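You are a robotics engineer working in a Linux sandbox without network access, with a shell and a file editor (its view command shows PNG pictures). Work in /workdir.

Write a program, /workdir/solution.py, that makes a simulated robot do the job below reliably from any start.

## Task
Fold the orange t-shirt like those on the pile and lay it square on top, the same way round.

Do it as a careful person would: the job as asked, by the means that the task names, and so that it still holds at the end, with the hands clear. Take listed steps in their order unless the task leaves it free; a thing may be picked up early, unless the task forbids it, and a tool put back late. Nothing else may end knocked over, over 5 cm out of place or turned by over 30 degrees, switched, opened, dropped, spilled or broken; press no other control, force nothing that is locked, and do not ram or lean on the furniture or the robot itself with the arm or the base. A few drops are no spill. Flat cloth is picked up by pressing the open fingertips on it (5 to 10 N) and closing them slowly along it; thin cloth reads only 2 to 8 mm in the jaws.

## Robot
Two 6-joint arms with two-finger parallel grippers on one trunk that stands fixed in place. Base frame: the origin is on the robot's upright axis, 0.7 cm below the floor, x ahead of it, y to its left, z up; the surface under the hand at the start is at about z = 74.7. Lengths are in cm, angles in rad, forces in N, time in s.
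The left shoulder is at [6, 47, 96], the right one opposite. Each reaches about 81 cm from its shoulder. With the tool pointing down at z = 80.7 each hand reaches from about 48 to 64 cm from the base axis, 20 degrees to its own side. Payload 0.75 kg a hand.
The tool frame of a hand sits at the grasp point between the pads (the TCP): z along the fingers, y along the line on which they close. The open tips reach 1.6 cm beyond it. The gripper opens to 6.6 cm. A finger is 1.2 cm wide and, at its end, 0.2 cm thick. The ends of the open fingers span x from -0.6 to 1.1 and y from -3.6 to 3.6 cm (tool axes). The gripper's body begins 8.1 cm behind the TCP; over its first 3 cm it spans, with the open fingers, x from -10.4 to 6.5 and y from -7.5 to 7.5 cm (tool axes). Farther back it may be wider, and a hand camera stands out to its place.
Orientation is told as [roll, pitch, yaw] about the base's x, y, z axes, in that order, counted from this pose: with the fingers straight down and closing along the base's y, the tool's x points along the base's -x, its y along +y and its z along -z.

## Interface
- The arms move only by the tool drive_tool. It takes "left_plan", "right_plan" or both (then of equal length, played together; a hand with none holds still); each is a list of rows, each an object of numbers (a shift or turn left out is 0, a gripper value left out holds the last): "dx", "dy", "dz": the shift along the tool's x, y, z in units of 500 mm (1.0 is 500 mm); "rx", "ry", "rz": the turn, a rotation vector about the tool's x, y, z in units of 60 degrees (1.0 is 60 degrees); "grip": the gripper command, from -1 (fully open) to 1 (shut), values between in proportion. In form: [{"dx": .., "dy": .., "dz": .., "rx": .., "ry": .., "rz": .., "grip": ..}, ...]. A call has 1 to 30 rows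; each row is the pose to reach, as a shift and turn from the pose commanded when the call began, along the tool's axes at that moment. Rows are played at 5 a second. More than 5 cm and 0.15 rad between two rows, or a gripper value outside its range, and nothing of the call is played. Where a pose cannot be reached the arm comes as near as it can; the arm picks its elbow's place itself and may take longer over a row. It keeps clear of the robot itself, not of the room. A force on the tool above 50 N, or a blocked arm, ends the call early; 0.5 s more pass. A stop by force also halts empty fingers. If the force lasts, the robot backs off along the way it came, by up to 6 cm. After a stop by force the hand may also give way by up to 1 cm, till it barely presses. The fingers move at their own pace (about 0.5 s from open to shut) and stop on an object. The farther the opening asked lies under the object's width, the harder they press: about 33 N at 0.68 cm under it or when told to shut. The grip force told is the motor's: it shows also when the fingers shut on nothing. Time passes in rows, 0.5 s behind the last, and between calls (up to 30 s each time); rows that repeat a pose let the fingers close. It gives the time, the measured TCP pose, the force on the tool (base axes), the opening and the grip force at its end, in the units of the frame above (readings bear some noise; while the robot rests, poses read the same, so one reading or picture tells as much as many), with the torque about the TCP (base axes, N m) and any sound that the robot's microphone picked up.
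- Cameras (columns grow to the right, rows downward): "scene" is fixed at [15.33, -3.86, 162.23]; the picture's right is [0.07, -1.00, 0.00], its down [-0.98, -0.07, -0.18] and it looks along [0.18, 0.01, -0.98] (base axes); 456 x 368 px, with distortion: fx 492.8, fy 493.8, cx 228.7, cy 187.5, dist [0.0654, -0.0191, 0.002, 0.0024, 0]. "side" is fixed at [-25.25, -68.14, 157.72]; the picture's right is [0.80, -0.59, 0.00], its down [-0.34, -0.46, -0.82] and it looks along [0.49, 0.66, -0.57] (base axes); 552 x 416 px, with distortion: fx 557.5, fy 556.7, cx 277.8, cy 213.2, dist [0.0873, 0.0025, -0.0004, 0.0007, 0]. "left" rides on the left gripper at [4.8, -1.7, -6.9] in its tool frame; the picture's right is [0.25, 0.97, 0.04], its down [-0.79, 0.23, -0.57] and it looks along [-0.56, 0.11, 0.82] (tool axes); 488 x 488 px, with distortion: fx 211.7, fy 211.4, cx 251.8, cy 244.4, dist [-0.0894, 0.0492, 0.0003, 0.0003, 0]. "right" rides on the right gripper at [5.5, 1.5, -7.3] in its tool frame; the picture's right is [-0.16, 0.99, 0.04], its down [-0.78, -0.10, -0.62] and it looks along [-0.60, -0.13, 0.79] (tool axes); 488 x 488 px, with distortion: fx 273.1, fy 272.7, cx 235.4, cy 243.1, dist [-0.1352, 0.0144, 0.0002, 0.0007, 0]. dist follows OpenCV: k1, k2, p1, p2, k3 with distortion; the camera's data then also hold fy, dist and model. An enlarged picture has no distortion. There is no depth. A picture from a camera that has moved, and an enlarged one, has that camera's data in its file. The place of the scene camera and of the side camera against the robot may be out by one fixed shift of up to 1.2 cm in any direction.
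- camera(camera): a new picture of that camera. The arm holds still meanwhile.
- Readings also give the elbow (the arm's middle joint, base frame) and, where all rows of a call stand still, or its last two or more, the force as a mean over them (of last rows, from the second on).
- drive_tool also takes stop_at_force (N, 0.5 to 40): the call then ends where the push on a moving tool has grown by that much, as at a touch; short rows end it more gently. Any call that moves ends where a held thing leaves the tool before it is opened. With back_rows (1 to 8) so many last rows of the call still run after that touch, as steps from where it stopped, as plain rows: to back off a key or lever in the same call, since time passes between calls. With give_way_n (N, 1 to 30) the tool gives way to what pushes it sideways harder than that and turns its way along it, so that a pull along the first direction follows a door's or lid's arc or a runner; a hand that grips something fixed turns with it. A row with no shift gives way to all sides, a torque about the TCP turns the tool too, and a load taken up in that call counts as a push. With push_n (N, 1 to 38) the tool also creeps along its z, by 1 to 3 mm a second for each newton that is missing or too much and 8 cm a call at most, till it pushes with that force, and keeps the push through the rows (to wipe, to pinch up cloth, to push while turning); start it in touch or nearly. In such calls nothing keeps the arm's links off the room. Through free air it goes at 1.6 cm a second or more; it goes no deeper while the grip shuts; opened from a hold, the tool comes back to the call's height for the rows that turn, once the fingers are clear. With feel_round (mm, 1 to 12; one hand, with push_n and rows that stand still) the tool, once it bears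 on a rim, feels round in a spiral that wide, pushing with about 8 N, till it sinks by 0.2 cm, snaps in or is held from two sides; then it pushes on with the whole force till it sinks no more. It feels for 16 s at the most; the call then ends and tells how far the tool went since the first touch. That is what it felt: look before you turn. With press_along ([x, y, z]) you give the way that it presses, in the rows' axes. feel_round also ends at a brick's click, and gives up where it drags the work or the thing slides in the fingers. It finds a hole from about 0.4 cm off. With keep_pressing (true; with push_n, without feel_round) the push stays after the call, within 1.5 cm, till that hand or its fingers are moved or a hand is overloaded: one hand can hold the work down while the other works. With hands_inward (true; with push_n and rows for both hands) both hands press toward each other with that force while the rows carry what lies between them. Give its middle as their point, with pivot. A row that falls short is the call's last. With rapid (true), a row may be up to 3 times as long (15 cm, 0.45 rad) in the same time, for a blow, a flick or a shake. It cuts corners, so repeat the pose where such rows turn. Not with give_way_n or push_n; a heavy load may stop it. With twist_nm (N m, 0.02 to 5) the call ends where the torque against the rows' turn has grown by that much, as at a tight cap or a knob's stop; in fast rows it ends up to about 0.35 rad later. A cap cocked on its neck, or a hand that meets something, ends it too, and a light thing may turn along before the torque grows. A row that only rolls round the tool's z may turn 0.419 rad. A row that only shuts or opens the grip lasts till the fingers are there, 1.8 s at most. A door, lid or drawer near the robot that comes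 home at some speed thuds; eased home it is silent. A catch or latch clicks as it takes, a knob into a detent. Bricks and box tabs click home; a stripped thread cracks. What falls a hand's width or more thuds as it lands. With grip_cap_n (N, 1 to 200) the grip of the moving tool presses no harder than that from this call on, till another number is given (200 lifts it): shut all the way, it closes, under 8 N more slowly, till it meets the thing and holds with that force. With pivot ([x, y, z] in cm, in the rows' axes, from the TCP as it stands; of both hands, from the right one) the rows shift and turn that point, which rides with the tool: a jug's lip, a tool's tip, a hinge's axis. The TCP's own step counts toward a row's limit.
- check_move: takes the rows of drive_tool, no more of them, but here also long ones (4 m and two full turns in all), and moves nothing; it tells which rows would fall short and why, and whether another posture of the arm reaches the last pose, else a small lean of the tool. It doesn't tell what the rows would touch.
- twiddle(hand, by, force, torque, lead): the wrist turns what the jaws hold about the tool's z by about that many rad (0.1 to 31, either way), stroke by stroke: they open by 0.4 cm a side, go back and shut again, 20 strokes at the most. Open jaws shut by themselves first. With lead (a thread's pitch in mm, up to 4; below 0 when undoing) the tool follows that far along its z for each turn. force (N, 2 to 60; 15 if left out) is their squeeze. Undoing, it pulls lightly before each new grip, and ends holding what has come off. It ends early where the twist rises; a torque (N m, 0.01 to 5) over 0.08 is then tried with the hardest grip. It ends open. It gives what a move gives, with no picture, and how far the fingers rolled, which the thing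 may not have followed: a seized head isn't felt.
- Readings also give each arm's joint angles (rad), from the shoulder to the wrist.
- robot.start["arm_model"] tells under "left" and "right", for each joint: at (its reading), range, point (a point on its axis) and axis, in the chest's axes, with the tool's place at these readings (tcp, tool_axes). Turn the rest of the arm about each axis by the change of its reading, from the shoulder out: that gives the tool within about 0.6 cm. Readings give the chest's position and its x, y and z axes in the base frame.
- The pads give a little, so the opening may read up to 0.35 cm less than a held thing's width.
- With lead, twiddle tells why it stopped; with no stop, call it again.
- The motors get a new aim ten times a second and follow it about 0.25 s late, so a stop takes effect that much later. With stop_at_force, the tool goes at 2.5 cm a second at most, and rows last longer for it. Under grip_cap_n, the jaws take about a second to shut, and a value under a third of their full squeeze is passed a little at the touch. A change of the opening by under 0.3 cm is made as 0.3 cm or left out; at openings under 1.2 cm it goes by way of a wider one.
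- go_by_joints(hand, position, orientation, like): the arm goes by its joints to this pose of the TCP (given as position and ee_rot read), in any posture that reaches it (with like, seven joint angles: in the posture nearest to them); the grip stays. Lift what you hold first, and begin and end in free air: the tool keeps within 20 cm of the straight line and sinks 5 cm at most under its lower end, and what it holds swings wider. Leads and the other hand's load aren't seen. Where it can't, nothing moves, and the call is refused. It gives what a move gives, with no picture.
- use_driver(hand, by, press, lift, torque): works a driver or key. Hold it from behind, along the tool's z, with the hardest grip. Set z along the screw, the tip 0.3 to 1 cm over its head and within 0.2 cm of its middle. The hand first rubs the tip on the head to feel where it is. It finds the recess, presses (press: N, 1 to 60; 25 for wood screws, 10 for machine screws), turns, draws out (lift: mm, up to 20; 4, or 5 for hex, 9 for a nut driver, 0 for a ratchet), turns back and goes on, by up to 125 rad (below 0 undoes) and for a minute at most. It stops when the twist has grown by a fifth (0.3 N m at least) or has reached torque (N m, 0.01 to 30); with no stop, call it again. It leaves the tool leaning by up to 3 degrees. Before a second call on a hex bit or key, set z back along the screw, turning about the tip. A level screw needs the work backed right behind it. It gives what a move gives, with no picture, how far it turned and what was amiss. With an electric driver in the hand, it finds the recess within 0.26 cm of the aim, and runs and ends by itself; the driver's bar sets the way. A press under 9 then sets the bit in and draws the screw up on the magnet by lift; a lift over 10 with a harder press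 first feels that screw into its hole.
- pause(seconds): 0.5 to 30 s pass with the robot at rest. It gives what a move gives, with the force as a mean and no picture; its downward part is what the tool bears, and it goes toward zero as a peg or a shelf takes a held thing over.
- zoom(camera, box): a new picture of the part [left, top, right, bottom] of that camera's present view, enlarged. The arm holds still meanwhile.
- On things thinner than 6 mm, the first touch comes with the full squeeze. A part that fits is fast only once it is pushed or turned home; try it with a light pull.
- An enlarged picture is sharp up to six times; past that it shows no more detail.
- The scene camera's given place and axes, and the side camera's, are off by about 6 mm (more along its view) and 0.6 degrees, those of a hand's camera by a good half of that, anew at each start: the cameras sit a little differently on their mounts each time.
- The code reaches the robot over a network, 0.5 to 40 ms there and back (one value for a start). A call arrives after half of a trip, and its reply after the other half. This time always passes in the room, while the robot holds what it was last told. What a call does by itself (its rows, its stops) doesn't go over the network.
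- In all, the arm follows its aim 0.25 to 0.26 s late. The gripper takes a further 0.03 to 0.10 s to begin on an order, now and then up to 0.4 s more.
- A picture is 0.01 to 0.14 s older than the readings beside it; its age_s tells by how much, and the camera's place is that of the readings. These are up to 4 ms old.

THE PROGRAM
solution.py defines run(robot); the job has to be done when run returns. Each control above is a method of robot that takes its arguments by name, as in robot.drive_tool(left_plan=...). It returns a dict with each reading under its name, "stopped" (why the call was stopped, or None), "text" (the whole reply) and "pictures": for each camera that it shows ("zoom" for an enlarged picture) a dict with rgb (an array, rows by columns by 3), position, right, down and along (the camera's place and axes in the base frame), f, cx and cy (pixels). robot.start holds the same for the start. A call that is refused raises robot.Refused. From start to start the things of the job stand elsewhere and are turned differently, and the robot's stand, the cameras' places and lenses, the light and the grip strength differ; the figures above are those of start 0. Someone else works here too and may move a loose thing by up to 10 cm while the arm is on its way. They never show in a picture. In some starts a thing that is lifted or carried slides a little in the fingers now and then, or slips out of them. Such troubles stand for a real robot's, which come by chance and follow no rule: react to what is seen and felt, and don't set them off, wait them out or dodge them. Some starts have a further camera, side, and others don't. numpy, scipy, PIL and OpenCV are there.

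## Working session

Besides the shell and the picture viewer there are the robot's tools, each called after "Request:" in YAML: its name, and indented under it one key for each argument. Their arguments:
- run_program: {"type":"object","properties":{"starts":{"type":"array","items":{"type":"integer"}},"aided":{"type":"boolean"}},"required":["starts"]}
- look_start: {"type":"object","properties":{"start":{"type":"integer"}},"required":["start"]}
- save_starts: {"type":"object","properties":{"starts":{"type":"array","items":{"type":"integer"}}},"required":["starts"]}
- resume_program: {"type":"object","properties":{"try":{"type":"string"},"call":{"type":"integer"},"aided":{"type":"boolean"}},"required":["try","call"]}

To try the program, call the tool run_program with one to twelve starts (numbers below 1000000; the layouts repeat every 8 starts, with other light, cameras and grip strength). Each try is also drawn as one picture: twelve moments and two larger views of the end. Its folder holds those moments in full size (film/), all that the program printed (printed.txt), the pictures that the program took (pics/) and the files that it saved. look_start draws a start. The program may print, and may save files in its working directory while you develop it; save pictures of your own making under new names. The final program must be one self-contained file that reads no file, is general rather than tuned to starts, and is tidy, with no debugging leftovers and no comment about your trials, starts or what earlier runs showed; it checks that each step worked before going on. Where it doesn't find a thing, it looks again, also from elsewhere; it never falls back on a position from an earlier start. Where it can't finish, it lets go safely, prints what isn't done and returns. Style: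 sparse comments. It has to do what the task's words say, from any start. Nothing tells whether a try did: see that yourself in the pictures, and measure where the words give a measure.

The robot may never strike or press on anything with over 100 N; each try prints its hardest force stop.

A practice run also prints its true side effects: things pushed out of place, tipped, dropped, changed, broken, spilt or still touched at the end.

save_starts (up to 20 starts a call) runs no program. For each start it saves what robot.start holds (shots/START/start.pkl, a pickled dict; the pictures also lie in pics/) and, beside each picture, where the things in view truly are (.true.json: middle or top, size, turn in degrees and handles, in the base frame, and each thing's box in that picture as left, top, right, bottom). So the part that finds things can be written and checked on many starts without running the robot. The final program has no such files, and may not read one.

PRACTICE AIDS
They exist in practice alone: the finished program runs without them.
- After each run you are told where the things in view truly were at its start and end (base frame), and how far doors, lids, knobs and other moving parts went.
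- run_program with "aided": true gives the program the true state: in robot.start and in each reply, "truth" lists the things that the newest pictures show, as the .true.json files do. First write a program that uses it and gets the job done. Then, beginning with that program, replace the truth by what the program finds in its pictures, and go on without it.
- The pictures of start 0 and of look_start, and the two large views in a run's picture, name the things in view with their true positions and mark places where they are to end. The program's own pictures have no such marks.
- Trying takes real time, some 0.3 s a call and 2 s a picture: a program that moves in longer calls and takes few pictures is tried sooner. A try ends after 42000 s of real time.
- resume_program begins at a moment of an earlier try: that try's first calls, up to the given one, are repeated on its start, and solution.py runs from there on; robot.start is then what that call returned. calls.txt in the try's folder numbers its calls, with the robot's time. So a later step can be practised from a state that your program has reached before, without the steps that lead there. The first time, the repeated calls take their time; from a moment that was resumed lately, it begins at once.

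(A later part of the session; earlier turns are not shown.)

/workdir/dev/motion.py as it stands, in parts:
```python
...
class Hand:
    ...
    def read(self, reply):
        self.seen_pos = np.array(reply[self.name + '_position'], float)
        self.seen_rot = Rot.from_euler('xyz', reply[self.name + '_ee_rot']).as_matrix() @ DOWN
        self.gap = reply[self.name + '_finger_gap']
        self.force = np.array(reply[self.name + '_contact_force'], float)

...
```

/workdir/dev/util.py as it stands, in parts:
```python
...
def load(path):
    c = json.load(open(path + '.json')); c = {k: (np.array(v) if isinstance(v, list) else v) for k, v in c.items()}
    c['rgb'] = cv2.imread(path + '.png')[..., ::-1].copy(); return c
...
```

```bash
cd /workdir/dev; cat off.py mont.py snaps.py mock.py t_mock.py exp4.py; ls ../runs ../runs/007_start21 ../runs/008_start21 ../runs/009_start21; df -h /workdir | tail -1
```

```text
import os,sys,glob; os.makedirs('/tmp/mock',exist_ok=True); os.chdir('/tmp/mock')
for _f in ('motion','vision','scene','shirt','job'): exec(compile(open(f'/workdir/dev/{_f}.py').read(),_f+'.py','exec'))
def load_views(d):
    V=[]
    for tiles,tool,e in d['views']:
        v=View([{**t,'rgb':cv2.imdecode(t['rgb'],1)} for t in tiles],tool); v.error=e; V.append(v)
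    return V
def load_look(f,full=False):
    d=pickle.load(open(f,'rb')); p=d['pile']; d['pile']=Block(p['centre'],p['angle'],p['length'],p['width'],p['height']); d['pile'].lime=p['lime']
    if full:
        V=load_views(d); top=polygon(d['table'])
        for v in V: v.classify(d['z'],top)
        s=Sight(V,d['z'],top,d['pile'])
    else:
        s=Sight.__new__(Sight); s.mask=np.unpackbits(d['mask']).reshape(GRID.shape[:2])>0; s.area=area(s.mask)
        s.depth=blur(ndimage.distance_transform_edt(s.mask)-ndimage.distance_transform_edt(~s.mask),.3)/SCALE
    d['im']=cv2.imread(f[:-3]+'jpg'); d['tee']=next((t for t in d['truth'] if 'own_corners' in t),None)
    if not full:
        c=chroma(d['im'][...,::-1]); s.green=morph((c[...,0]<-.02)&(c[...,1]>.2),cv2.MORPH_CLOSE,.6)&s.mask
    return s,d
def line(im,pts,col,closed=True): cv2.polylines(im,[np.round(to_pixels(pts)*16).astype('i4')],closed,col,1,cv2.LINE_AA,4)
def dot(im,p,col,r=2): cv2.circle(im,tuple(np.round(to_pixels(p[:2])).astype(int).tolist()),r,col,-1)
def sheet(ims,cols,sc=1,box=(52,-26)):
    ims=[cv2.resize(i[30:360,(64-box[0])*5:(64-box[1])*5],None,fx=sc,fy=sc,interpolation=cv2.INTER_AREA if sc<1 else cv2.INTER_CUBIC) for i in ims]; ims+=[ims[0]*0]*(-len(ims)%cols)
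    cv2.imwrite('/workdir/m.png',np.vstack([np.hstack(ims[i:i+cols]) for i in range(0,len(ims),cols)]))
def text(im,s,row=0): cv2.putText(im,s,(66,48+18*row),0,.55,(255,255,255),3); cv2.putText(im,s,(66,48+18*row),0,.55,(0,0,0),1)
import sys,glob,pickle,cv2,numpy as np,re
run=sys.argv[1]; starts=sys.argv[2].split(','); pat=sys.argv[3]; sc=float(sys.argv[4]); cols=int(sys.argv[5]) if len(sys.argv)>5 else 0
y0,y1=(int(v) for v in (sys.argv[6].split(',') if len(sys.argv)>6 else (52,-26)))
rows=[]
for k in starts:
    row=[]
    for f in sorted(glob.glob(f'/workdir/runs/{run}_*{k}/look*.jpg')):
        if not re.search(pat,f.split('/')[-1]): continue
        im=cv2.imread(f); d=pickle.load(open(f[:-3]+'pkl','rb'))
        px=lambda p:(int((64-p[1])*5),int((88-p[0])*5))
        for t in d['truth']:
            if 'own_corners' in t:
                for i,c in enumerate(t['own_corners']): cv2.circle(im,px(c),3,[(255,0,0),(255,255,0),(0,255,0),(255,0,255)][i],-1)
        im=cv2.resize(im[40:355,(64-y0)*5:(64-y1)*5],None,fx=sc,fy=sc,interpolation=cv2.INTER_AREA if sc<1 else cv2.INTER_CUBIC)
        cv2.putText(im,f.split('/')[-2].split('start')[-1]+' '+f.split('look')[-1][:-4],(2,12),0,.45,(0,0,0),1); row.append(im)
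    if row: rows.append(row)
if cols: a=sum(rows,[]); rows=[a[i:i+cols] for i in range(0,len(a),cols)]
n=max(map(len,rows)); cv2.imwrite('/workdir/m.png',np.vstack([np.hstack(r+[r[0]*0]*(n-len(r))) for r in rows]))
import sys,glob,cv2,numpy as np,re
fs=[f for d in sys.argv[1].split(',') for f in sorted(glob.glob(f'/workdir/runs/{d}*/snap*.jpg')) if re.search(sys.argv[2],f.split('/')[-1])]; n=int(sys.argv[3]); cols=int(sys.argv[4])
ims=[]
for f in fs:
    im=cv2.resize(cv2.imread(f),(n,n),interpolation=cv2.INTER_AREA); cv2.putText(im,f.split('/')[-2].split('start')[-1]+' '+f.split('snap')[-1][:-4],(2,12),0,.45,(255,255,255),1); ims.append(im)
ims+=[ims[0]*0]*(-len(ims)%cols); cv2.imwrite('/workdir/m.png',np.vstack([np.hstack(ims[i:i+cols]) for i in range(0,len(ims),cols)]))
"""Kinematic stand-in for the robot: only for catching Python errors and refused rows."""
import pickle, numpy as np, cv2, os, sys
from scipy.spatial.transform import Rotation as Rot
DOWN = np.diag([-1., 1., -1.])
class Refused(Exception): pass
class Mock:
    Refused = Refused
    def __init__(self, k=0):
        self.start = pickle.load(open(f'/workdir/shots/{k}/start.pkl', 'rb')); s = self.start
        self.z = 74.2; self.clock = 0
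        self.pose = {h: [np.array(s[h + '_position']), Rot.from_euler('xyz', s[h + '_ee_rot']).as_matrix() @ DOWN, -1.] for h in ('left', 'right')}
        self.mount = {}
        for h in self.pose:
            p, R, _ = self.pose[h]; c = s['pictures'][h]
            self.mount[h] = {k: R.T @ (np.array(c[k]) - (p if k == 'position' else 0)) for k in ('position', 'right', 'down', 'along')}
        rng = np.random.default_rng(0); n = cv2.GaussianBlur(rng.normal(size=(1200, 1800)).astype('f4'), (0, 0), 9, sigmaY=2.); n /= n.std()
        self.wood = (np.array([200, 170, 120]) * (1 + .05 * n[..., None])).astype('f4')
        self.wood[~self.poly([[22, -60], [80, -60], [80, 48], [22, 48]])] = 60
        self.pile = np.array([48., -36]), .4
        self.shapes = []; self.tee = None; self.on_release = lambda: None
    def px(self, p): return ((np.array([110, 90]) - np.asarray(p, float)) * 10)[..., ::-1]
    def poly(self, p):
        m = np.zeros((1200, 1800), 'u1'); cv2.fillPoly(m, [self.px(p).astype('i4')], 1); return m > 0
    def reply(self, **kw):
        r = dict(stopped=None, text='', clock=self.clock); r.update(kw)
        for h, (p, R, g) in self.pose.items():
            q = p.copy(); q[2] = max(q[2], self.z + 1.6 * -R[2, 2])
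            r.update({h + '_position': q.tolist(), h + '_ee_rot': Rot.from_matrix(R @ DOWN.T).as_euler('xyz').tolist(), h + '_finger_gap': max(.4, 3.3 * (1 - g)), h + '_contact_force': [0, 0, 0]})
        return r
    def drive_tool(self, left_plan=None, right_plan=None, **o):
        stopped = None; released = False
        if left_plan and right_plan: assert len(left_plan) == len(right_plan)
        for h, plan in (('left', left_plan), ('right', right_plan)):
            if not plan: continue
            assert 1 <= len(plan) <= 30
            p0, R0, g0 = self.pose[h]; sh = np.array([6, 47 if h == 'left' else -47, 96]); k = 3 if o.get('rapid') else 1
            for row in plan:
                p = p0 + R0 @ np.array([row['dx'], row['dy'], row['dz']]) * 50; R = R0 @ Rot.from_rotvec(np.array([row['rx'], row['ry'], row['rz']]) * np.pi / 3).as_matrix()
                assert np.linalg.norm(p - self.pose[h][0]) <= 5 * k and Rot.from_matrix(R.T @ self.pose[h][1]).magnitude() <= .15 * k and abs(row['grip']) <= 1, (h, p, self.pose[h][0], Rot.from_matrix(R.T @ self.pose[h][1]).magnitude())
                if np.linalg.norm(p - 20 * R[:, 2] - sh) > 60.2: print('out of reach', h, p)
                self.pose[h] = [p, R, row['grip']]
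                if o.get('stop_at_force') and p[2] < self.z + 1.6: stopped = 'force'; break
            released |= g0 > .9 and self.pose[h][2] < .5
        self.clock += len(left_plan or right_plan) * .2 + .5
        if released: self.on_release()
        return self.reply(stopped=stopped)
    def go_by_joints(self, hand, position, orientation):
        self.pose[hand][:2] = np.array(position), Rot.from_euler('xyz', orientation).as_matrix() @ DOWN; return self.reply()
    def zoom(self, camera, box):
        c = dict(self.start['pictures'][camera])
        if camera in self.pose:
            p, R, _ = self.pose[camera]; c.update({k: R @ v + (p if k == 'position' else 0) for k, v in self.mount[camera].items()})
        w, h = 2 * (box[2] - box[0]), 2 * (box[3] - box[1]); f, cx, cy = 2 * c['f'], 2 * (c['cx'] - box[0]), 2 * (c['cy'] - box[1])
        u, v = np.meshgrid(np.arange(w), np.arange(h)); d = ((u - cx) / f)[..., None] * np.array(c['right']) + ((v - cy) / f)[..., None] * np.array(c['down']) + np.array(c['along']); e = np.array(c['position'])
        def hit(z): return e[:2] + d[..., :2] * ((z - e[2]) / np.minimum(d[..., 2], -.01))[..., None]
        tex = self.wood.copy()
        for pts, col in self.shapes: tex[self.poly(pts)] = col
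        q = self.px(hit(self.z)).astype('f4'); rgb = cv2.remap(tex, q[..., 0], q[..., 1], cv2.INTER_LINEAR, borderValue=(60, 60, 60))
        ce, a = self.pile; A = np.array([[np.cos(a), np.sin(a)], [-np.sin(a), np.cos(a)]])
        for hh in (0, 1.4, 2.8, 4.2, 5.6):
            l = (hit(self.z + hh) - ce) @ A.T; rgb[(abs(l) < [10.8, 9.7]).all(-1)] = (200, 105, 45)
        rgb[np.linalg.norm(l - [-3.6, 0], axis=-1) < 4.3] = (160, 200, 80)
        out = dict(rgb=rgb.clip(0, 255).astype('u1'), f=f, cx=cx, cy=cy, **{k: c[k] for k in ('position', 'right', 'down', 'along')})
        return self.reply(pictures={'zoom': out}, truth=[self.tee] if self.tee else [])
ORANGE = (200, 105, 45)
HALF = np.array([[0, 5.5], [-3.5, 15], [-9, 23.5], [-17, 19], [-15, 15.5], [-43, 16]]); FLAT = np.vstack([HALF, HALF[::-1] * [1, -1]])
DIAG = np.vstack([HALF, [[-15, -16], [-9, -23.5], [-3.5, -15], [0, -5.5]]])
def place(p, xy, a): return np.array(p) @ np.array([[np.cos(a), np.sin(a)], [-np.sin(a), np.cos(a)]]) + xy
def load():
    os.makedirs('/tmp/mock', exist_ok=True); os.chdir('/tmp/mock'); ns = {}; exec(compile(open('/workdir/solution.py').read(), 'solution.py', 'exec'), ns); return ns
import sys; sys.path.insert(0,'/workdir/dev')
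from mock import *
ns=load(); m=Mock()
def camera(camera):
    r=m.zoom(camera,[0,0,244,244]); r['pictures'][camera]=r['pictures']['zoom']; return r
m.camera=camera
def state(poly,own,lo):
    m.shapes=[(poly,ORANGE)]; m.tee=dict(name='orange t-shirt',top_z=76,corners=[],own_corners=[[*c,74.3] for c in own],neck=[49,39,0],lies_open=lo)
H=ns['HALF']; F=np.vstack([H,H[::-1]*[1,-1]]); own=place([[-46,16],[-46,-16],[-14,-26],[-14,26]],[49,39],1.5)
state(place(F,[49,39],1.5),own,.9)
A=F.copy(); A[:,1]=A[:,1].clip(None,9.5); B=A.copy(); B[:,1]=B[:,1].clip(-9.5); P=B.copy(); P[:,0]=P[:,0].clip(-22)
seq=[(place(A,[49,39],1.5),own,.3),(place(A,[38,40],1.54),own,.3),(place(B,[38,40],1.54),own,.3),(place(P,[38,40],1.54),own,.3),(place(P,[38,31],1.54),own,.3)]
state(*seq[2]); del seq[:3]
look=ns['Job'].look
def lk(self,*a,**k):
    if seq: state(*seq.pop(0))
    return look(self,*a,**k)
ns['Job'].look=lk
ns['run'](m)
def pack(V): return [([{k: (cv2.imencode('.jpg', v, [cv2.IMWRITE_JPEG_QUALITY, 96])[1] if k == 'rgb' else v) for k, v in tile.items()} for tile in v.tiles], v.tool, v.error) for v in V]


def main(robot):
    import re
    job = Folder(robot); L, R = job.hands; rig = job.rig
    views = list(job.shoot(job.hands).values())
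    rig.move({R: [((30, -50, 112), DOWN)]})
    for x, y, z, tilt in STATIONS:
        rig.move({R: [((x, -y - 24, z), upright(0, tilt))]}, rest=1)
        views.append(View(job.tiles('right'), (R.seen_pos, R.seen_rot)))
    truth = list(job.truth.values())
    top = max((t for t in truth if 'folded' in t['name']), key=lambda t: t['top_z'])
    k = int(np.argmin(distance(np.array([(49.4,-36.4),(48.4,-26.4),(41.8,-33.2),(47,-44.6),(38.6,-38),(53.8,-19.7),(50.9,-34.5),(42.7,-45.1)]), top['centre'][:2])))
    a = np.radians([24,-36,41,-83,48,-2,18,33][k])
    job.park([L])
    rot = upright(a, np.radians(68)) @ turn(-UP * np.pi / 2)
    p = at(top['centre'][:2] - 12 * frame(a)[0], top['top_z'] + 5) - TIP * rot[:, 2]
    rig.move({R: [(at(top['centre'], 108), upright(a / 2 + .8, .3)), (at(top['centre'][:2] + 12 * frame(a)[0], 108), upright(a, .6) @ turn(-UP * np.pi / 2)), (p, rot)]})
    rig.steer({R: (p, rot)})
    log('joints', rig.last['right_joint angles'])
    close = [View([robot.zoom(camera='right', box=[60, 0, 428, 368])['pictures']['zoom']], (R.seen_pos, R.seen_rot)), View(job.tiles('scene'))]
    pickle.dump(dict(views=pack(views), close=pack(close), truth=truth), open('pile.pkl', 'wb'))
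    job.park([R])
    if k not in (0, 1, 2): return
    rig.move({L: [((40, 22, 104), DOWN)], R: [((32, -22, 104), upright(1))]})
    def rows(h, poses): return [dict(zip(('dx', 'dy', 'dz', 'rx', 'ry', 'rz', 'grip'), map(float, [*(h.rot.T @ (p - h.pos) / 50), *(Rot.from_matrix(h.rot.T @ r).as_rotvec() / (np.pi / 3)), -.4 if k == 0 else 1]))) for p, r in poses]
    y, hgt = ((-2, 0), (-10, 15), (18, 2))[k]
    def pose(h, x, yaw, dy=0, dz=0):
        tip = np.array([x, y + dy, 74 + hgt + dz]); r = h.reaching(tip + TIP * UP, upright(np.radians(yaw))); return tip - TIP * r[:, 2], r
    seps = [24, 20, 18, 17, 16, 15, 14, 13, 12, 11, 10]
    log('SCAN', y, hgt)
    for yl in (-90, -60, -30, 0, 30, 60, 90):
        out = []
        for yr in (-90, -60, -30, 0, 30, 60, 90, 120, 150, 180, 210):
            t = robot.check_move(left_plan=rows(L, [pose(L, 45, yl, 20, 15)] + [pose(L, 30 + s, yl) for s in seps]), right_plan=rows(R, [pose(R, 32, yr, -15, 15)] + [pose(R, 30, yr) for s in seps]))['text']
            bad = [int(n) for n in re.findall(r'rows? (\d+)', t)]
            out.append('ok' if not bad else str(([99] + seps)[min(bad) - 1]))
            log('  ', yl, yr, t[:300].replace('\n', ' '))
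        log('scan', yl, ' '.join(out))
../runs:
003_start0
004_start1
004_start2
004_start3
004_start5
005_start0
005_start1
005_start2
005_start3
005_start4
005_start5
005_start6
005_start7
006_start1
006_start10
006_start11
006_start12
006_start14
006_start15
006_start2
006_start4
006_start5
006_start8
007_start16
007_start17
007_start18
007_start19
007_start20
007_start21
007_start22
007_start23
007_start24
007_start25
007_start26
007_start27
008_start21
009_start21
010_start12
010_start14
010_start15
010_start16
010_start19
010_start20
010_start21
010_start22
010_start23
010_start25
010_start26
010_start27

../runs/007_start21:
calls.txt
film.png
log.txt
look01_survey.jpg
look01_survey.pkl
look02_drag.jpg
look02_drag.pkl
look03_trail.jpg
look03_trail.pkl
look04_spread.jpg
look04_spread.pkl
look05_relay.jpg
look05_relay.pkl
look06_relay.jpg
look06_relay.pkl
look07_relay.jpg
look07_relay.pkl
printed.txt
solution.py

../runs/008_start21:
calls.txt
film
film.png
log.txt
look01_survey.jpg
look01_survey.pkl
look10_near.jpg
look10_near.pkl
look11_slid.jpg
look11_slid.pkl
look20_far.jpg
look20_far.pkl
look24_hem.jpg
look24_hem.pkl
look25_drawn.jpg
look25_drawn.pkl
look34_end.jpg
look34_end.pkl
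pics
printed.txt
snap02_top_l.jpg
snap03_top_r.jpg
snap04_down_l.jpg
snap05_down_r.jpg
snap06_open_l.jpg
snap07_open_r.jpg
snap08_wiped_l.jpg
snap09_wiped_r.jpg
snap12_top_l.jpg
snap13_top_r.jpg
snap14_down_l.jpg
snap15_down_r.jpg
snap16_open_l.jpg
snap17_open_r.jpg
snap18_wiped_l.jpg
snap19_wiped_r.jpg
snap21_top.jpg
snap22_down.jpg
snap23_wiped.jpg
snap26_set.jpg
snap27_slid.jpg
snap28_shut.jpg
snap29_hang.jpg
snap30_over.jpg
snap31_half.jpg
snap32_laid.jpg
snap33_out.jpg
solution.py
track.pkl

../runs/009_start21:
calls.txt
film
film.png
log.txt
look01_survey.jpg
look01_survey.pkl
look07_hem.jpg
look07_hem.pkl
look10_drawn.jpg
look10_drawn.pkl
look25_end.jpg
look25_end.pkl
pics
printed.txt
snap02_before.jpg
snap03_after.jpg
snap04_top.jpg
snap05_down.jpg
snap06_wiped.jpg
snap08_before.jpg
snap09_after.jpg
snap11_slid.jpg
snap12_slid.jpg
snap13_shut.jpg
snap14_shut.jpg
snap15_over.jpg
snap16_over.jpg
snap17_half.jpg
snap18_half.jpg
snap19_laid.jpg
snap20_laid.jpg
snap21_out.jpg
snap22_out.jpg
snap23_patted.jpg
snap24_patted.jpg
solution.py
track.pkl
/dev/vda        252G  2.2G   79G   3% /
```

View /workdir/start0/pics/000_side.png

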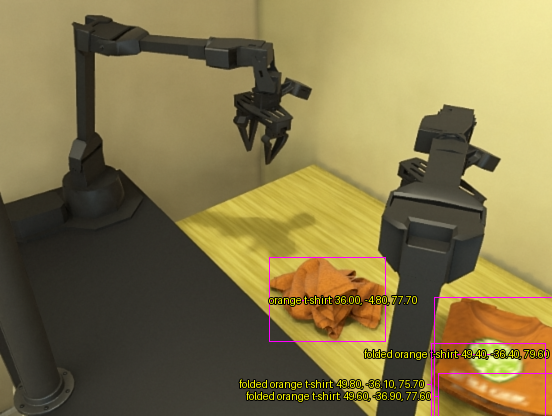

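```bash
cd /workdir/dev; python3 mont.py 008 start21 . 0.75 4 56,-20; cp ../m.png ../m1.png; python3 snaps.py 009 '0[4-6]|1[5-9]|2[0-4]' 240 5
```

```text
(no output)
```

View /workdir/m1.png

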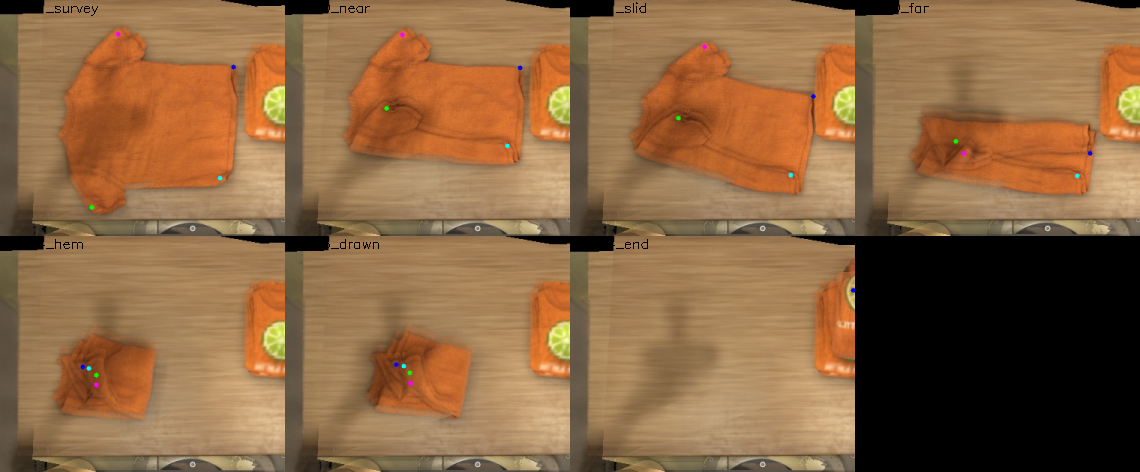

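View /workdir/m.png

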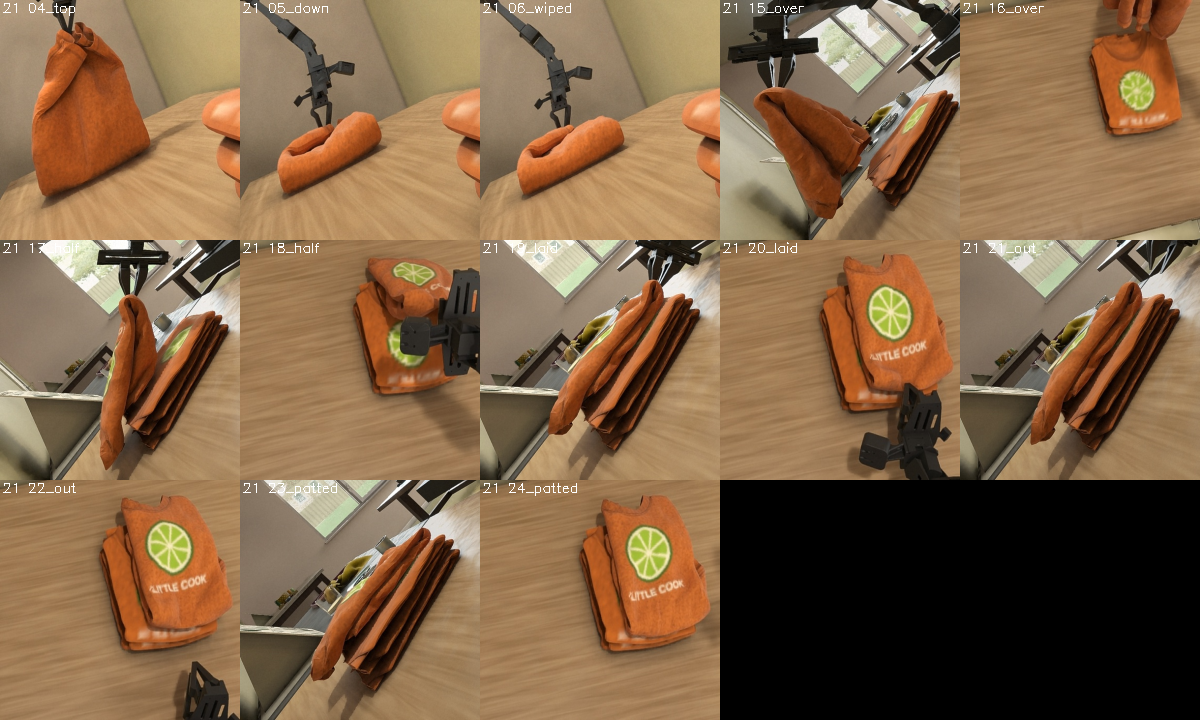

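```bash
cd /workdir/dev; cat > /tmp/a.py <<'E'
exec(open('/workdir/dev/off.py').read())
for f in ['008_start21/look20_far','008_start21/look24_hem','009_start21/look07_hem','009_start21/look25_end']:
    d=pickle.load(open('/workdir/runs/'+f+'.pkl','rb'))
    for t in d['truth']:
        if 'own_corners' in t or 'end' in f: print(f,{k:v for k,v in t.items() if k not in('box','boxes')})
for f in sorted(glob.glob('/workdir/runs/007_*/look01*.pkl')):
    d=pickle.load(open(f,'rb')); print(f[-30:-18],[(t.get('size'),t['top_z']) for t in d['truth'] if 'folded' in t['name']][:2], round(d['z'],2))
E
python3 /tmp/a.py; grep -H END ../runs/007_*/log.txt; cat ../start0/pics/000_scene.true.json 2>/dev/null | head -50; ls ../shots/0 ../shots/0/pics
```

```text
008_start21/look20_far {'name': 'orange t-shirt', 'centre': [39.0, 18.3, 74.8], 'corners': [[29.1, -5.9, 75.0], [45.2, -8.3, 74.4], [47.8, 39.7, 74.8], [34.3, 40.0, 74.7]], 'top_z': 78.7, 'own_corners': [[39.2, -6.6, 76.6], [33.2, -3.2, 76.1], [42.4, 29.1, 75.9], [39.2, 26.9, 78.0]], 'lies_open': 0.45, 'neck': [42.9, 39.1, 74.0]}
008_start21/look24_hem {'name': 'orange t-shirt', 'centre': [41.1, 27.2, 75.5], 'corners': [[31.1, 18.4, 75.4], [48.2, 15.5, 76.6], [46.9, 41.4, 74.5], [33.2, 40.2, 74.7]], 'top_z': 80.4, 'own_corners': [[45.2, 34.0, 75.1], [44.7, 32.3, 79.0], [42.9, 30.3, 75.4], [40.4, 30.4, 76.3]], 'lies_open': 0.26, 'neck': [41.9, 40.3, 74.0]}
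009_start21/look07_hem {'name': 'orange t-shirt', 'centre': [39.7, 28.8, 75.4], 'corners': [[30.2, 18.9, 75.6], [47.6, 17.6, 76.5], [47.0, 42.1, 74.6], [33.5, 41.3, 74.7]], 'top_z': 79.2, 'own_corners': [[41.9, 38.8, 74.7], [37.7, 36.5, 79.1], [42.5, 31.2, 75.6], [39.9, 30.9, 76.1]], 'lies_open': 0.23, 'neck': [42.0, 41.1, 74.0]}
009_start21/look25_end {'name': 'orange t-shirt', 'centre': [55.1, -22.7, 80.7], 'corners': [[43.9, -14.4, 81.0], [45.2, -32.2, 79.6], [67.9, -29.4, 78.8], [68.6, -15.2, 81.7]], 'top_z': 83.8, 'own_corners': [[64.1, -18.8, 80.5], [57.7, -26.1, 79.4], [60.0, -19.7, 81.9], [59.0, -22.7, 81.0]], 'lies_open': 0.25, 'neck': [66.9, -20.0, 78.8]}
009_start21/look25_end {'name': 'folded orange t-shirt', 'centre': [53.9, -19.9, 78.3], 'corners': [[43.7, -29.1, 78.6], [63.2, -30.1, 77.7], [66.2, -11.5, 79.0], [44.7, -9.9, 77.8]], 'top_z': 79.8}
009_start21/look25_end {'name': 'folded orange t-shirt', 'centre': [53.7, -20.4, 76.4], 'corners': [[43.7, -11.0, 77.5], [43.9, -30.0, 77.0], [63.7, -30.1, 75.7], [65.7, -11.4, 77.2]], 'top_z': 77.8}
009_start21/look25_end {'name': 'folded orange t-shirt', 'centre': [54.2, -19.7, 74.7], 'corners': [[44.8, -9.9, 75.7], [44.2, -28.9, 75.2], [63.7, -29.8, 75.6], [66.6, -11.4, 75.2]], 'top_z': 75.8}
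/007_start16 [(None, 80.7), (None, 78.7)] 74.64
/007_start17 [(None, 80.8), (None, 78.7)] 74.94
/007_start18 [(None, 79.8), (None, 77.7)] 73.75
/007_start19 [(None, 80.0), (None, 78.0)] 73.97
/007_start20 [(None, 80.0), (None, 77.9)] 73.94
/007_start21 [(None, 79.9), (None, 77.8)] 73.85
/007_start23 [(None, 79.2), (None, 77.1)] 73.38
/007_start24 [(None, 80.7), (None, 78.7)] 74.63
/007_start26 [(None, 79.8), (None, 77.7)] 74.04
/007_start27 [(None, 80.0), (None, 78.0)] 73.96
../runs/007_start16/log.txt:END crumpled 0.64 3013.4152352809906
../runs/007_start17/log.txt:END crumpled 0.34 2965.5115535259247
../runs/007_start18/log.txt:END crumpled 0.76 2834.3370249271393
../runs/007_start19/log.txt:END crumpled 0.35 2720.3420825004578
../runs/007_start20/log.txt:END crumpled 0.77 2879.044042825699
../runs/007_start21/log.txt:END crumpled 0.89 2188.4888846874237
../runs/007_start23/log.txt:END crumpled 0.37 2993.0409095287323
../runs/007_start24/log.txt:END crumpled 0.15 2435.6697051525116
../runs/007_start26/log.txt:END crumpled 0.58 2747.417584657669
../runs/007_start27/log.txt:END crumpled 0.58 2850.518942594528
../shots/0:
pics
start.pkl

../shots/0/pics:
000_left.json
000_left.png
000_left.true.json
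000_right.json
000_right.png
000_right.true.json
000_scene.json
000_scene.png
000_scene.true.json
000_side.json
000_side.png
000_side.true.json
```

```bash
cd /workdir/dev; python3 mont.py 007 start16,start17,start18,start19,start20,start21,start22,start23,start24,start25,start26,start27 'drag|spread|relay' 0.42 10 54,-26
```

```text
(no output)
```

View /workdir/m.png

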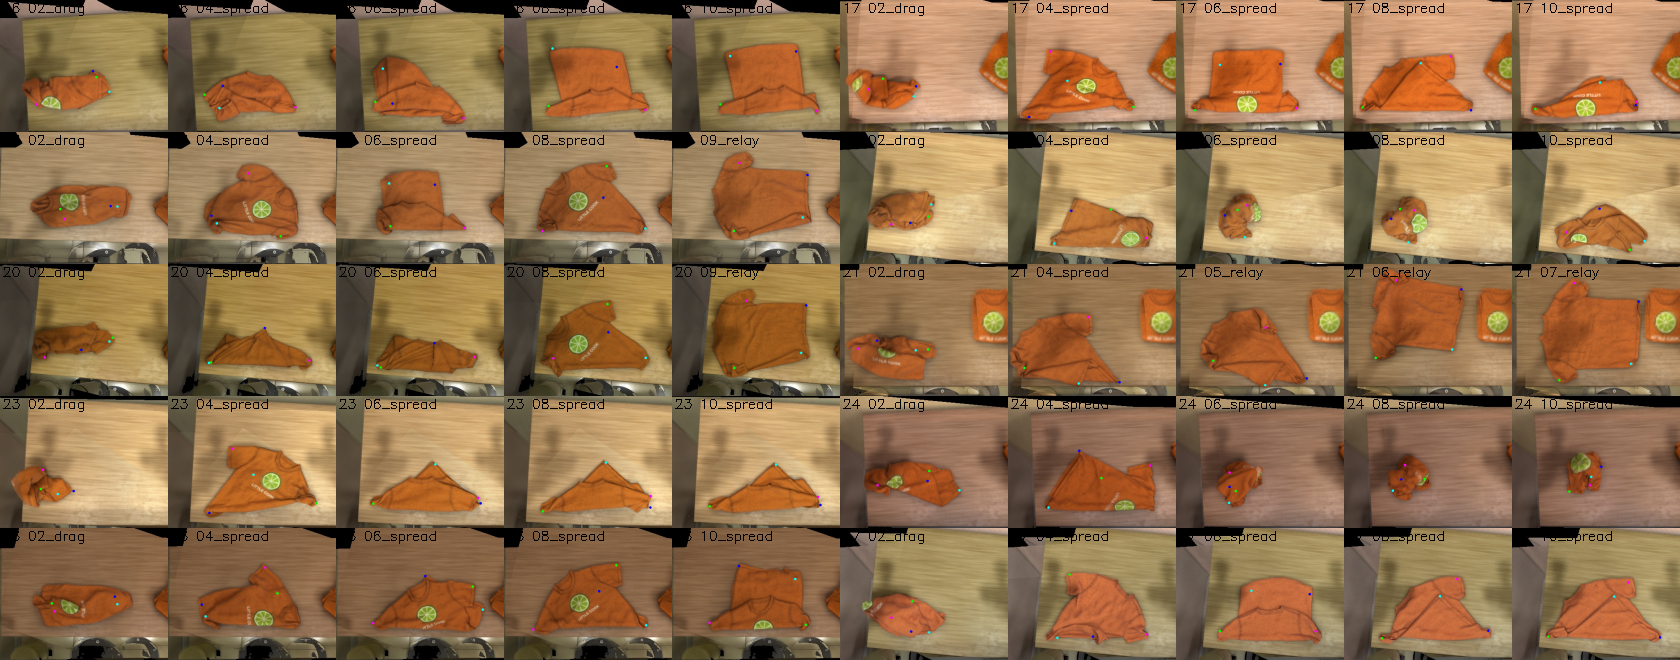

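```bash
cd /workdir/runs; grep -n -A32 'LOOK 4 spread' 007_start24/log.txt | cut -c1-230; echo; grep -n -A60 'LOOK 4 spread' 007_start21/log.txt | grep -E 'LOOK|STATE|relay|hover|pinch|!' | cut -c1-260; grep -h '!' 007_start19/log.txt | cut -c1-250; grep -n -A4 'def take_pair' 007_start21/solution.py
```

```text
78:LOOK 4 spread area 997 [[53.9, 20.1, 76.0], [27.0, 34.8, 76.9], [41.0, 9.6, 74.8], [47.0, -13.6, 75.0]] [30.6, -11.4, 74.9] 0.58 real 1262
79-STATE 1 0.58 [] False
80-T1 [25.8  4.8] [32.   30.02 15.94 28.07]
81-pinch [('left', array([27.03,  3.22, 74.63]), -52, array([   0.,    0., -142.]))]
82-  l t121.9 (3s) cmd [27.   3.2 79.9] err [-0.   0.3 -0.2] F [ 0.7 -2.   2.1] gap 6.60 
83-  l t122.6 (3s) cmd [27.1  2.9 77.4] err [-0.1  0.7 -0.4] F [-1.8  5.1  1.3] gap 6.60 
84-  l t130.6 (112s) cmd [27.1  2.9 77.4] err [ 0.2  0.2 -1. ] F [1.3 2.5 9.3] gap 0.48 {'push_n': 7}
85-  l t137.1 (72s) cmd [ 40.   20.1 107.3] err [ 0.1 -0.1 -1.1] F [ 3.6 -3.8  2.4] gap 0.42 
86-  l t137.8 (7s) cmd [ 40.   23.  104.6] err [-0.1 -0.3 -0.7] F [ 0.4 -0.2  0.2] gap 0.42 
87-  r t140.0 (17s) cmd [ 30. -45. 112.] err [ 0.4 -0.  -0.3] F [4.3 0.3 4.2] gap 6.60 
88-  r t142.1 (18s) cmd [ 34. -21. 119.] err [ 0.2 -0.1 -0.8] F [-8.1 -6.4 -9.3] gap 6.60 
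89-  r t143.2 (10s) cmd [ 37.5 -20.  120. ] err [ 0.1 -0.3 -0.8] F [-6.3 -6.4 -8. ] gap 6.60 
90-  r t144.5 (11s) cmd [ 41. -19. 120.] err [ 0.2 -0.1 -0.5] F [3.8 2.1 5.4] gap 6.60 
91-LOOK 5 trail area 204 [[36.6, 28.5, 75.0], [29.7, 28.2, 75.1], [35.3, 25.1, 82.5], [43.2, 28.1, 77.4]] [35.4, 20.2, 90.3] 0.12 real 1522
92-pinch [('right', array([47.28, 38.78, 74.63]), -108, None)]
93-  l t147.0 (29s) cmd [ 40.   23.  114.6] err [-0.2 -0.1 -1.4] F [-7.9  5.1 -6.3] gap 4.03 
94-  r t147.0 (29s) cmd [ 41. -19. 130.] err [ 0.5  0.6 -1.8] F [-0.2 -1.4 -4.7] gap 4.00 
95-  l t149.3 (7s) cmd [ 30.  45. 112.] err [-0.1 -0.2 -0.8] F [ 4.8 -0.4  3.2] gap 6.60 
96-  r t149.3 (7s) cmd [ 30. -45. 112.] err [ 0.3  0.2 -0.2] F [3.8 0.1 3.4] gap 6.60 
97-  l t152.1 (1s) cmd [ 34.  21. 119.] err [ 0.2 -0.1 -0.7] F [-6.4  6.3 -7.9] gap 6.60 
98-  r t152.1 (1s) cmd [ 34. -21. 119.] err [ 0.1  0.  -0.6] F [-6.2 -7.6 -9.4] gap 6.60 
99-  l t153.4 (1s) cmd [ 37.5  20.  120. ] err [ 0.2 -0.  -0.9] F [-4.   5.  -4.8] gap 6.60 
100-  r t153.4 (1s) cmd [ 37.5 -20.  120. ] err [ 0.  -0.1 -0.7] F [-5.3 -4.9 -6.7] gap 6.60 
101-  l t154.7 (1s) cmd [ 41.  19. 120.] err [ 0.3 -0.1 -0.9] F [ 3.8 -2.9  4.1] gap 6.60 
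102-  r t154.7 (1s) cmd [ 41. -19. 120.] err [ 0.1  0.  -0.5] F [3.3 2.7 5.2] gap 6.60 
103-LOOK 6 spread area 266 [[36.7, 28.5, 75.0], [29.2, 28.7, 74.9], [34.7, 25.5, 75.2], [43.5, 28.6, 74.8]] [36.2, 17.3, 74.9] 0.17 real 1570
104-STATE 2 0.17 [] True
105-T1 [43.4 31. ] [ 7.15 14.39 10.29  2.4 ]
106-pinch [('left', array([42.74, 29.11, 74.63]), -109, array([  0.,   0., -19.]))]
107-  l t158.5 (15s) cmd [42.7 29.1 79.9] err [ 0.  -0.2 -0.1] F [ 1.  -2.1  3.2] gap 6.60 
108-  l t159.3 (20s) cmd [42.7 29.3 77.3] err [ 0.2 -0.2  0.2] F [ 1.3 -1.4  6.9] gap 6.60 
109-  l t162.4 (118s) cmd [42.7 29.3 77.3] err [ 0.1 -0.5 -0.2] F [ 0.  -1.8  9.3] gap 0.87 {'push_n': 7}
110-  l t168.7 (106s) cmd [ 40.   23.  104.6] err [ 0.1 -0.   0.1] F [ 0.  -1.2  2.4] gap 0.77 

78:LOOK 4 spread area 1124 [[23.7, 0.9, 74.6], [23.2, 20.4, 74.0], [30.6, 46.1, 74.9], [54.7, 15.9, 74.9]] [49.2, 42.5, 74.5] 0.61 real 1305
79-STATE 1 0.61 [(0, 3)] False
80-pinch [('left', array([54.18, 17.  , 73.85]), 135, array([ 0.,  0., 45.])), ('right', array([24.85,  3.5 , 73.85]), 58, array([  0.,   0., 148.]))]
87-relay False 13.531088174326689
90-  ! None ['right hand out of reach, approached as far as the arm can: row 12 (row 12: joint 6 at its end (1 is at the shoulder); short by 0.4 cm and 0.052 rad)']
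93-  ! None ['left hand out of reach, approached as far as the arm can: row 2 (row 2: joint 2 at its end (1 is at the shoulder); short by 3.7 cm and 0.0 rad)']
96-  ! None ['left hand out of reach, approached as far as the arm can: row 3 (row 3: the arm is stretched; short by 2.4 cm and 0.017 rad)']
99-  ! None ['left hand out of reach, approached as far as the arm can: row 1 (row 1: joint 2 at its end (1 is at the shoulder); short by 3.3 cm and 0.035 rad)', 'right hand out of reach, approached as far as the arm can: row 1 (row 1: joint 6 at its end (1 is
106-LOOK 5 relay area 1127 [[25.6, -8.2, 75.4], [22.3, 11.6, 73.9], [34.0, 36.3, 74.5], [49.8, 11.4, 76.8]] [52.6, 31.8, 74.6] 0.62 real 1489
107-STATE 2 0.62 [(0, 3)] False
108-pinch [('left', array([50.41, 10.21, 73.85]), 126, array([ 0.,  0., 36.])), ('right', array([25.29, -5.46, 73.85]), 76, array([  0.,   0., -14.]))]
115-relay False 13.531088174326689
130-LOOK 6 relay area 1372 [[67.9, -1.9, 74.5], [39.3, 2.5, 74.0], [35.3, 39.0, 75.0], [72.2, 29.2, 76.9]] [55.5, 37.9, 74.0] 0.74 real 1936
131-STATE 3 0.74 [(1, 2)] False
132-pinch [('left', array([36.65, 37.28, 73.85]), -34, array([ 0.,  0., 56.])), ('right', array([40.66,  3.92, 73.85]), 34, array([  0., -14., 110.]))]
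  ! stopped in row 11 (left hand): the force on the tool changed by as much as was asked; the commanded pose now lies on the row's line, as far along as the tool got ["stopped in row 11 (left hand): the force on the tool changed by as much as was ask
729:    def take_pair(self):
730-        """Note how the hands are turned against the line between them."""
731-        angle = heading(self.left.pos - self.right.pos) - np.pi / 2
732-        for hand in self.hands:
733-            hand.turned = np.clip(wrap(hand.yaw - angle) + hand.side * .6, -1.1, 1.1) - hand.side * .6
```

```bash
cd /workdir/dev; python3 - <<'E'
import pickle,numpy as np
s=pickle.load(open('/workdir/shots/0/start.pkl','rb')); print(s['arm_model']['right']); print(s['left_joint angles'])
T=pickle.load(open('/workdir/runs/009_start21/track.pkl','rb')); print(len(T))
E
grep -h '!' ../runs/00[6789]*/log.txt ../runs/010*/log.txt | grep -o '(row [0-9]*: [^;]*;' | sed 's/row [0-9]*//' | sort | uniq -c | sort -rn | head; grep -n -B3 -A22 'fold left' ../runs/008_start21/log.txt | head -48 | cut -c1-150
```

```text
{'at': [0.61872, 0.207, 0.0, 1.40708, -0.00052, 1.55055, 0.61505], 'range': [[-3.05433, 3.05433], [-1.81514, 1.22173], [0.0, 0.0], [0.03491, 3.10669], [-3.05433, 3.05433], [-1.8326, 2.19911], [-3.05433, 3.05433]], 'point': [[6.0, -47.0, -4.81], [6.0, -47.0, 0.0], [6.0, -47.0, 0.0], [15.77, -40.04, 28.14], [32.05, -28.45, 27.27], [40.19, -22.66, 26.84], [39.99, -22.81, 16.37]], 'axis': [[0.0, 0.0, 1.0], [-0.58, 0.8146, 0.0], [0.0, 0.0, 0.0], [-0.58, 0.8146, 0.0], [0.8139, 0.5795, -0.0432], [-0.58, 0.8146, -0.0006], [-0.0184, -0.0139, -0.9997]], 'slides': [False, False, False, False, False, False, False], 'tcp': [39.83, -22.94, 6.87], 'tool_axes': [[-0.9998, -0.0028, 0.0177], [-0.0031, 0.9999, -0.0138],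 [-0.0176, -0.0139, -0.9997]]}
[0.887, 0.199, 0.0, 1.389, 0.0, 1.578, 0.885]
108
     27 (: joint 6 at its end (1 is at the shoulder);
      4 (: the arm can't take that pose from this posture;
      4 (: joint 2 at its end (1 is at the shoulder);
      1 (: the arm is stretched;
35-  r t238.9 (4s) cmd [32.3 -1.9 76.7] err [ 0.2 -0.8 -0.7] F [-3.6 -7.7  1.4] gap 4.51 
36-  l t241.3 (17s) cmd [27.4 28.2 76. ] err [-0.   0.3 -0.3] F [-6.   2.   9.7] gap 0.35 {'push_n': 6}
37-  r t241.3 (17s) cmd [34.6 -2.1 76.7] err [-0.7  0.2 -1.4] F [-5.3 -5.1  7. ] gap 0.64 {'push_n': 6}
38:fold left [-13.    23.85] [-12.97  20.69] [-13.    -0.35]
39-fold right [-43.4  14.8] [-42.83  11.98] [-43.4   7.3]
40-  l t243.4 (15s) cmd [37.9 27.5 85.8] err [-0.4  0.3 -0.4] F [-2.   0.  -2.2] gap 0.33 
41-  r t243.4 (15s) cmd [36.9 -2.5 79.2] err [-0.7 -1.  -2.7] F [-1.8 -0.5 -3.6] gap 0.44 
42-  l t244.3 (6s) cmd [38.2 27.5 86.5] err [-0.4  0.3 -0.6] F [-1.1  0.  -4.2] gap 0.33 
43-  r t244.3 (6s) cmd [36.9 -1.4 81.5] err [-0.2 -1.3 -2.9] F [-0.2 -0.4 -3.5] gap 0.44 
44-  l t246.5 (14s) cmd [48.7 26.7 77.3] err [-0.4  0.3  0.2] F [-6.9  2.6  1.5] gap 0.33 
45-  r t246.5 (14s) cmd [38.6 -1.5 79.5] err [-0.4 -0.5 -1.4] F [-9.2 -8.7  2.4] gap 0.44 
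46-  l t247.2 (5s) cmd [48.8 26.7 76.4] err [-0.3  0.2  0.2] F [-7.1  2.4  2.4] gap 0.33 
47-  r t247.2 (5s) cmd [38.9 -2.3 78. ] err [-0.1 -0.2 -0.9] F [0.6 2.5 1.3] gap 0.44 
48-  l t248.0 (6s) cmd [48.7 26.8 76.4] err [-0.1  0.1  0.2] F [-4.1  1.7  3.2] gap 0.33 
49-  r t248.0 (6s) cmd [38.6 -2.5 77.5] err [ 0.  -0.2 -1. ] F [1.6 2.8 0.8] gap 0.44 
50-  l t253.6 (32s) cmd [48.7 26.8 76.4] err [-0.1  0.3  0.2] F [-5.8  2.1  2.1] gap 2.53 
51-  r t253.6 (32s) cmd [38.6 -2.5 77.5] err [-0.1 -0.3 -1.1] F [-0.3 -1.   1.2] gap 2.53 
52-  l t255.0 (11s) cmd [53.1 26.4 76.4] err [-0.1  0.2  0.2] F [-8.1  2.4  1.5] gap 2.53 
53-  r t255.0 (11s) cmd [43.1 -2.9 77.5] err [-0.6 -0.5 -1.4] F [ -8.5 -11.3   1. ] gap 2.53 
54-  l t256.2 (7s) cmd [53.1 26.4 86.4] err [-0.4  0.4 -1.5] F [ 0.4 -0.2 -4. ] gap 2.53 
55-  r t256.2 (7s) cmd [43.1 -2.9 87.5] err [-0.6 -0.5 -3.2] F [-0.9  0.2 -3.4] gap 2.53 
56-  l t259.9 (5s) cmd [ 30.  45. 112.] err [0.  0.  0.3] F [4.4 0.4 4.5] gap 6.60 
57-  r t259.9 (5s) cmd [ 30. -45. 112.] err [ 0.2 -0.2 -1.2] F [ 2.3  0.5 -0.3] gap 6.60 
58-  l t263.4 (1s) cmd [ 34.  21. 119.] err [ 0.   0.1 -1. ] F [-6.5  5.9 -7.9] gap 6.60 
59-  r t263.4 (1s) cmd [ 34. -21. 119.] err [ 0.4 -0.3 -0.6] F [-7.  -6.6 -7.4] gap 6.60 
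60-  l t264.6 (1s) cmd [ 37.5  20.  120. ] err [ 0.1  0.2 -0.9] F [-7.6  6.2 -8.2] gap 6.60 
--
93-  r t291.1 (6s) cmd [54.2 -7.2 77.2] err [-0.9  0.1 -1.1] F [-12.8  -8.4   3.6] gap 4.60 
94-  l t293.4 (32s) cmd [65.3 20.3 77. ] err [ 1.   0.6 -1. ] F [4.8 0.5 6.7] gap 0.33 {'push_n': 6}
95-  r t293.4 (32s) cmd [51.9 -6.8 77.2] err [ 0.8 -0.1 -1.8] F [11.   5.6  8.1] gap 0.24 {'push_n': 6}
96:fold left [-14.  -25.6] [-14.47 -23.59] [-14.    2.1]
97-fold right [-43.4 -16.8] [-43.43 -14.63] [-43.4  -5.3]
98-  l t295.8 (38s) cmd [53.3 22.1 88.9] err [ 0.1 -0.  -2.8] F [11.1 -5.4 -1.4] gap 0.33 
99-  r t295.8 (38s) cmd [47.4 -5.4 81.7] err [-0.6 -0.8 -3.8] F [ 0.7  0.1 -4.6] gap 0.24 
100-  l t296.7 (12s) cmd [54.1 22.9 91. ] err [-0.5 -0.2 -3.2] F [-0.5 -0.2 -4. ] gap 0.33 
101-  r t296.7 (12s) cmd [48.8 -4.9 84.7] err [-1.  -0.3 -4.1] F [ 0.4  0.3 -4.8] gap 0.24 
102-  l t299.1 (23s) cmd [42.1 25.6 79.9] err [-0.1  0.1 -1.9] F [ 6.1 -3.5 -4.1] gap 0.33 
103-  r t299.1 (23s) cmd [44.6 -4.6 80.7] err [-0.3 -0.5 -3.2] F [10.  10.4 -3. ] gap 0.24 
104-  l t299.8 (10s) cmd [41.7 25.3 78.6] err [ 0.2 -0.1 -0.9] F [ 2.  -0.7  2.5] gap 0.33 
105-  r t299.8 (10s) cmd [43.9 -4.3 79.8] err [-0.4 -0.7 -3.2] F [10.1 10.7 -3.2] gap 0.24 
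106-  l t300.6 (9s) cmd [41.4 25.5 77.6] err [ 0.3 -0.1 -0.8] F [ 1.7 -0.3  3.9] gap 0.33 
107-  r t300.6 (9s) cmd [43.9 -4.2 79.8] err [-0.5 -0.8 -3.2] F [-1.2 -2.  -2. ] gap 0.24 
108-  l t306.6 (54s) cmd [41.4 25.5 77.6] err [ 0.3 -0.1 -0.8] F [-1.   0.7  0.6] gap 2.53 
109-  r t306.6 (54s) cmd [43.9 -4.2 79.8] err [-0.5 -0.8 -3.1] F [-2.7 -4.3  0.1] gap 2.53 
110-  l t307.8 (14s) cmd [36.9 26.3 77.6] err [ 0.3 -0.  -1.3] F [ 6.6 -0.2  1.3] gap 2.53 
111-  r t307.8 (14s) cmd [39.5 -3.4 79.8] err [-0.4 -0.5 -3. ] F [ 7.4 12.  -3.8] gap 2.53 
112-  l t309.0 (10s) cmd [36.9 26.3 87.6] err [-0.3  0.3 -2.2] F [ 0.3  1.7 -2.9] gap 2.53 
113-  r t309.0 (10s) cmd [39.5 -3.4 89.8] err [-0.4 -0.5 -3.6] F [ 0.4 -0.8 -3.7] gap 2.53 
```

```bash
cd /workdir/dev; python3 mont.py 007 start18,start20,start21 '08_spread|relay' 0.95 4 54,-22
```

```text
(no output)
```

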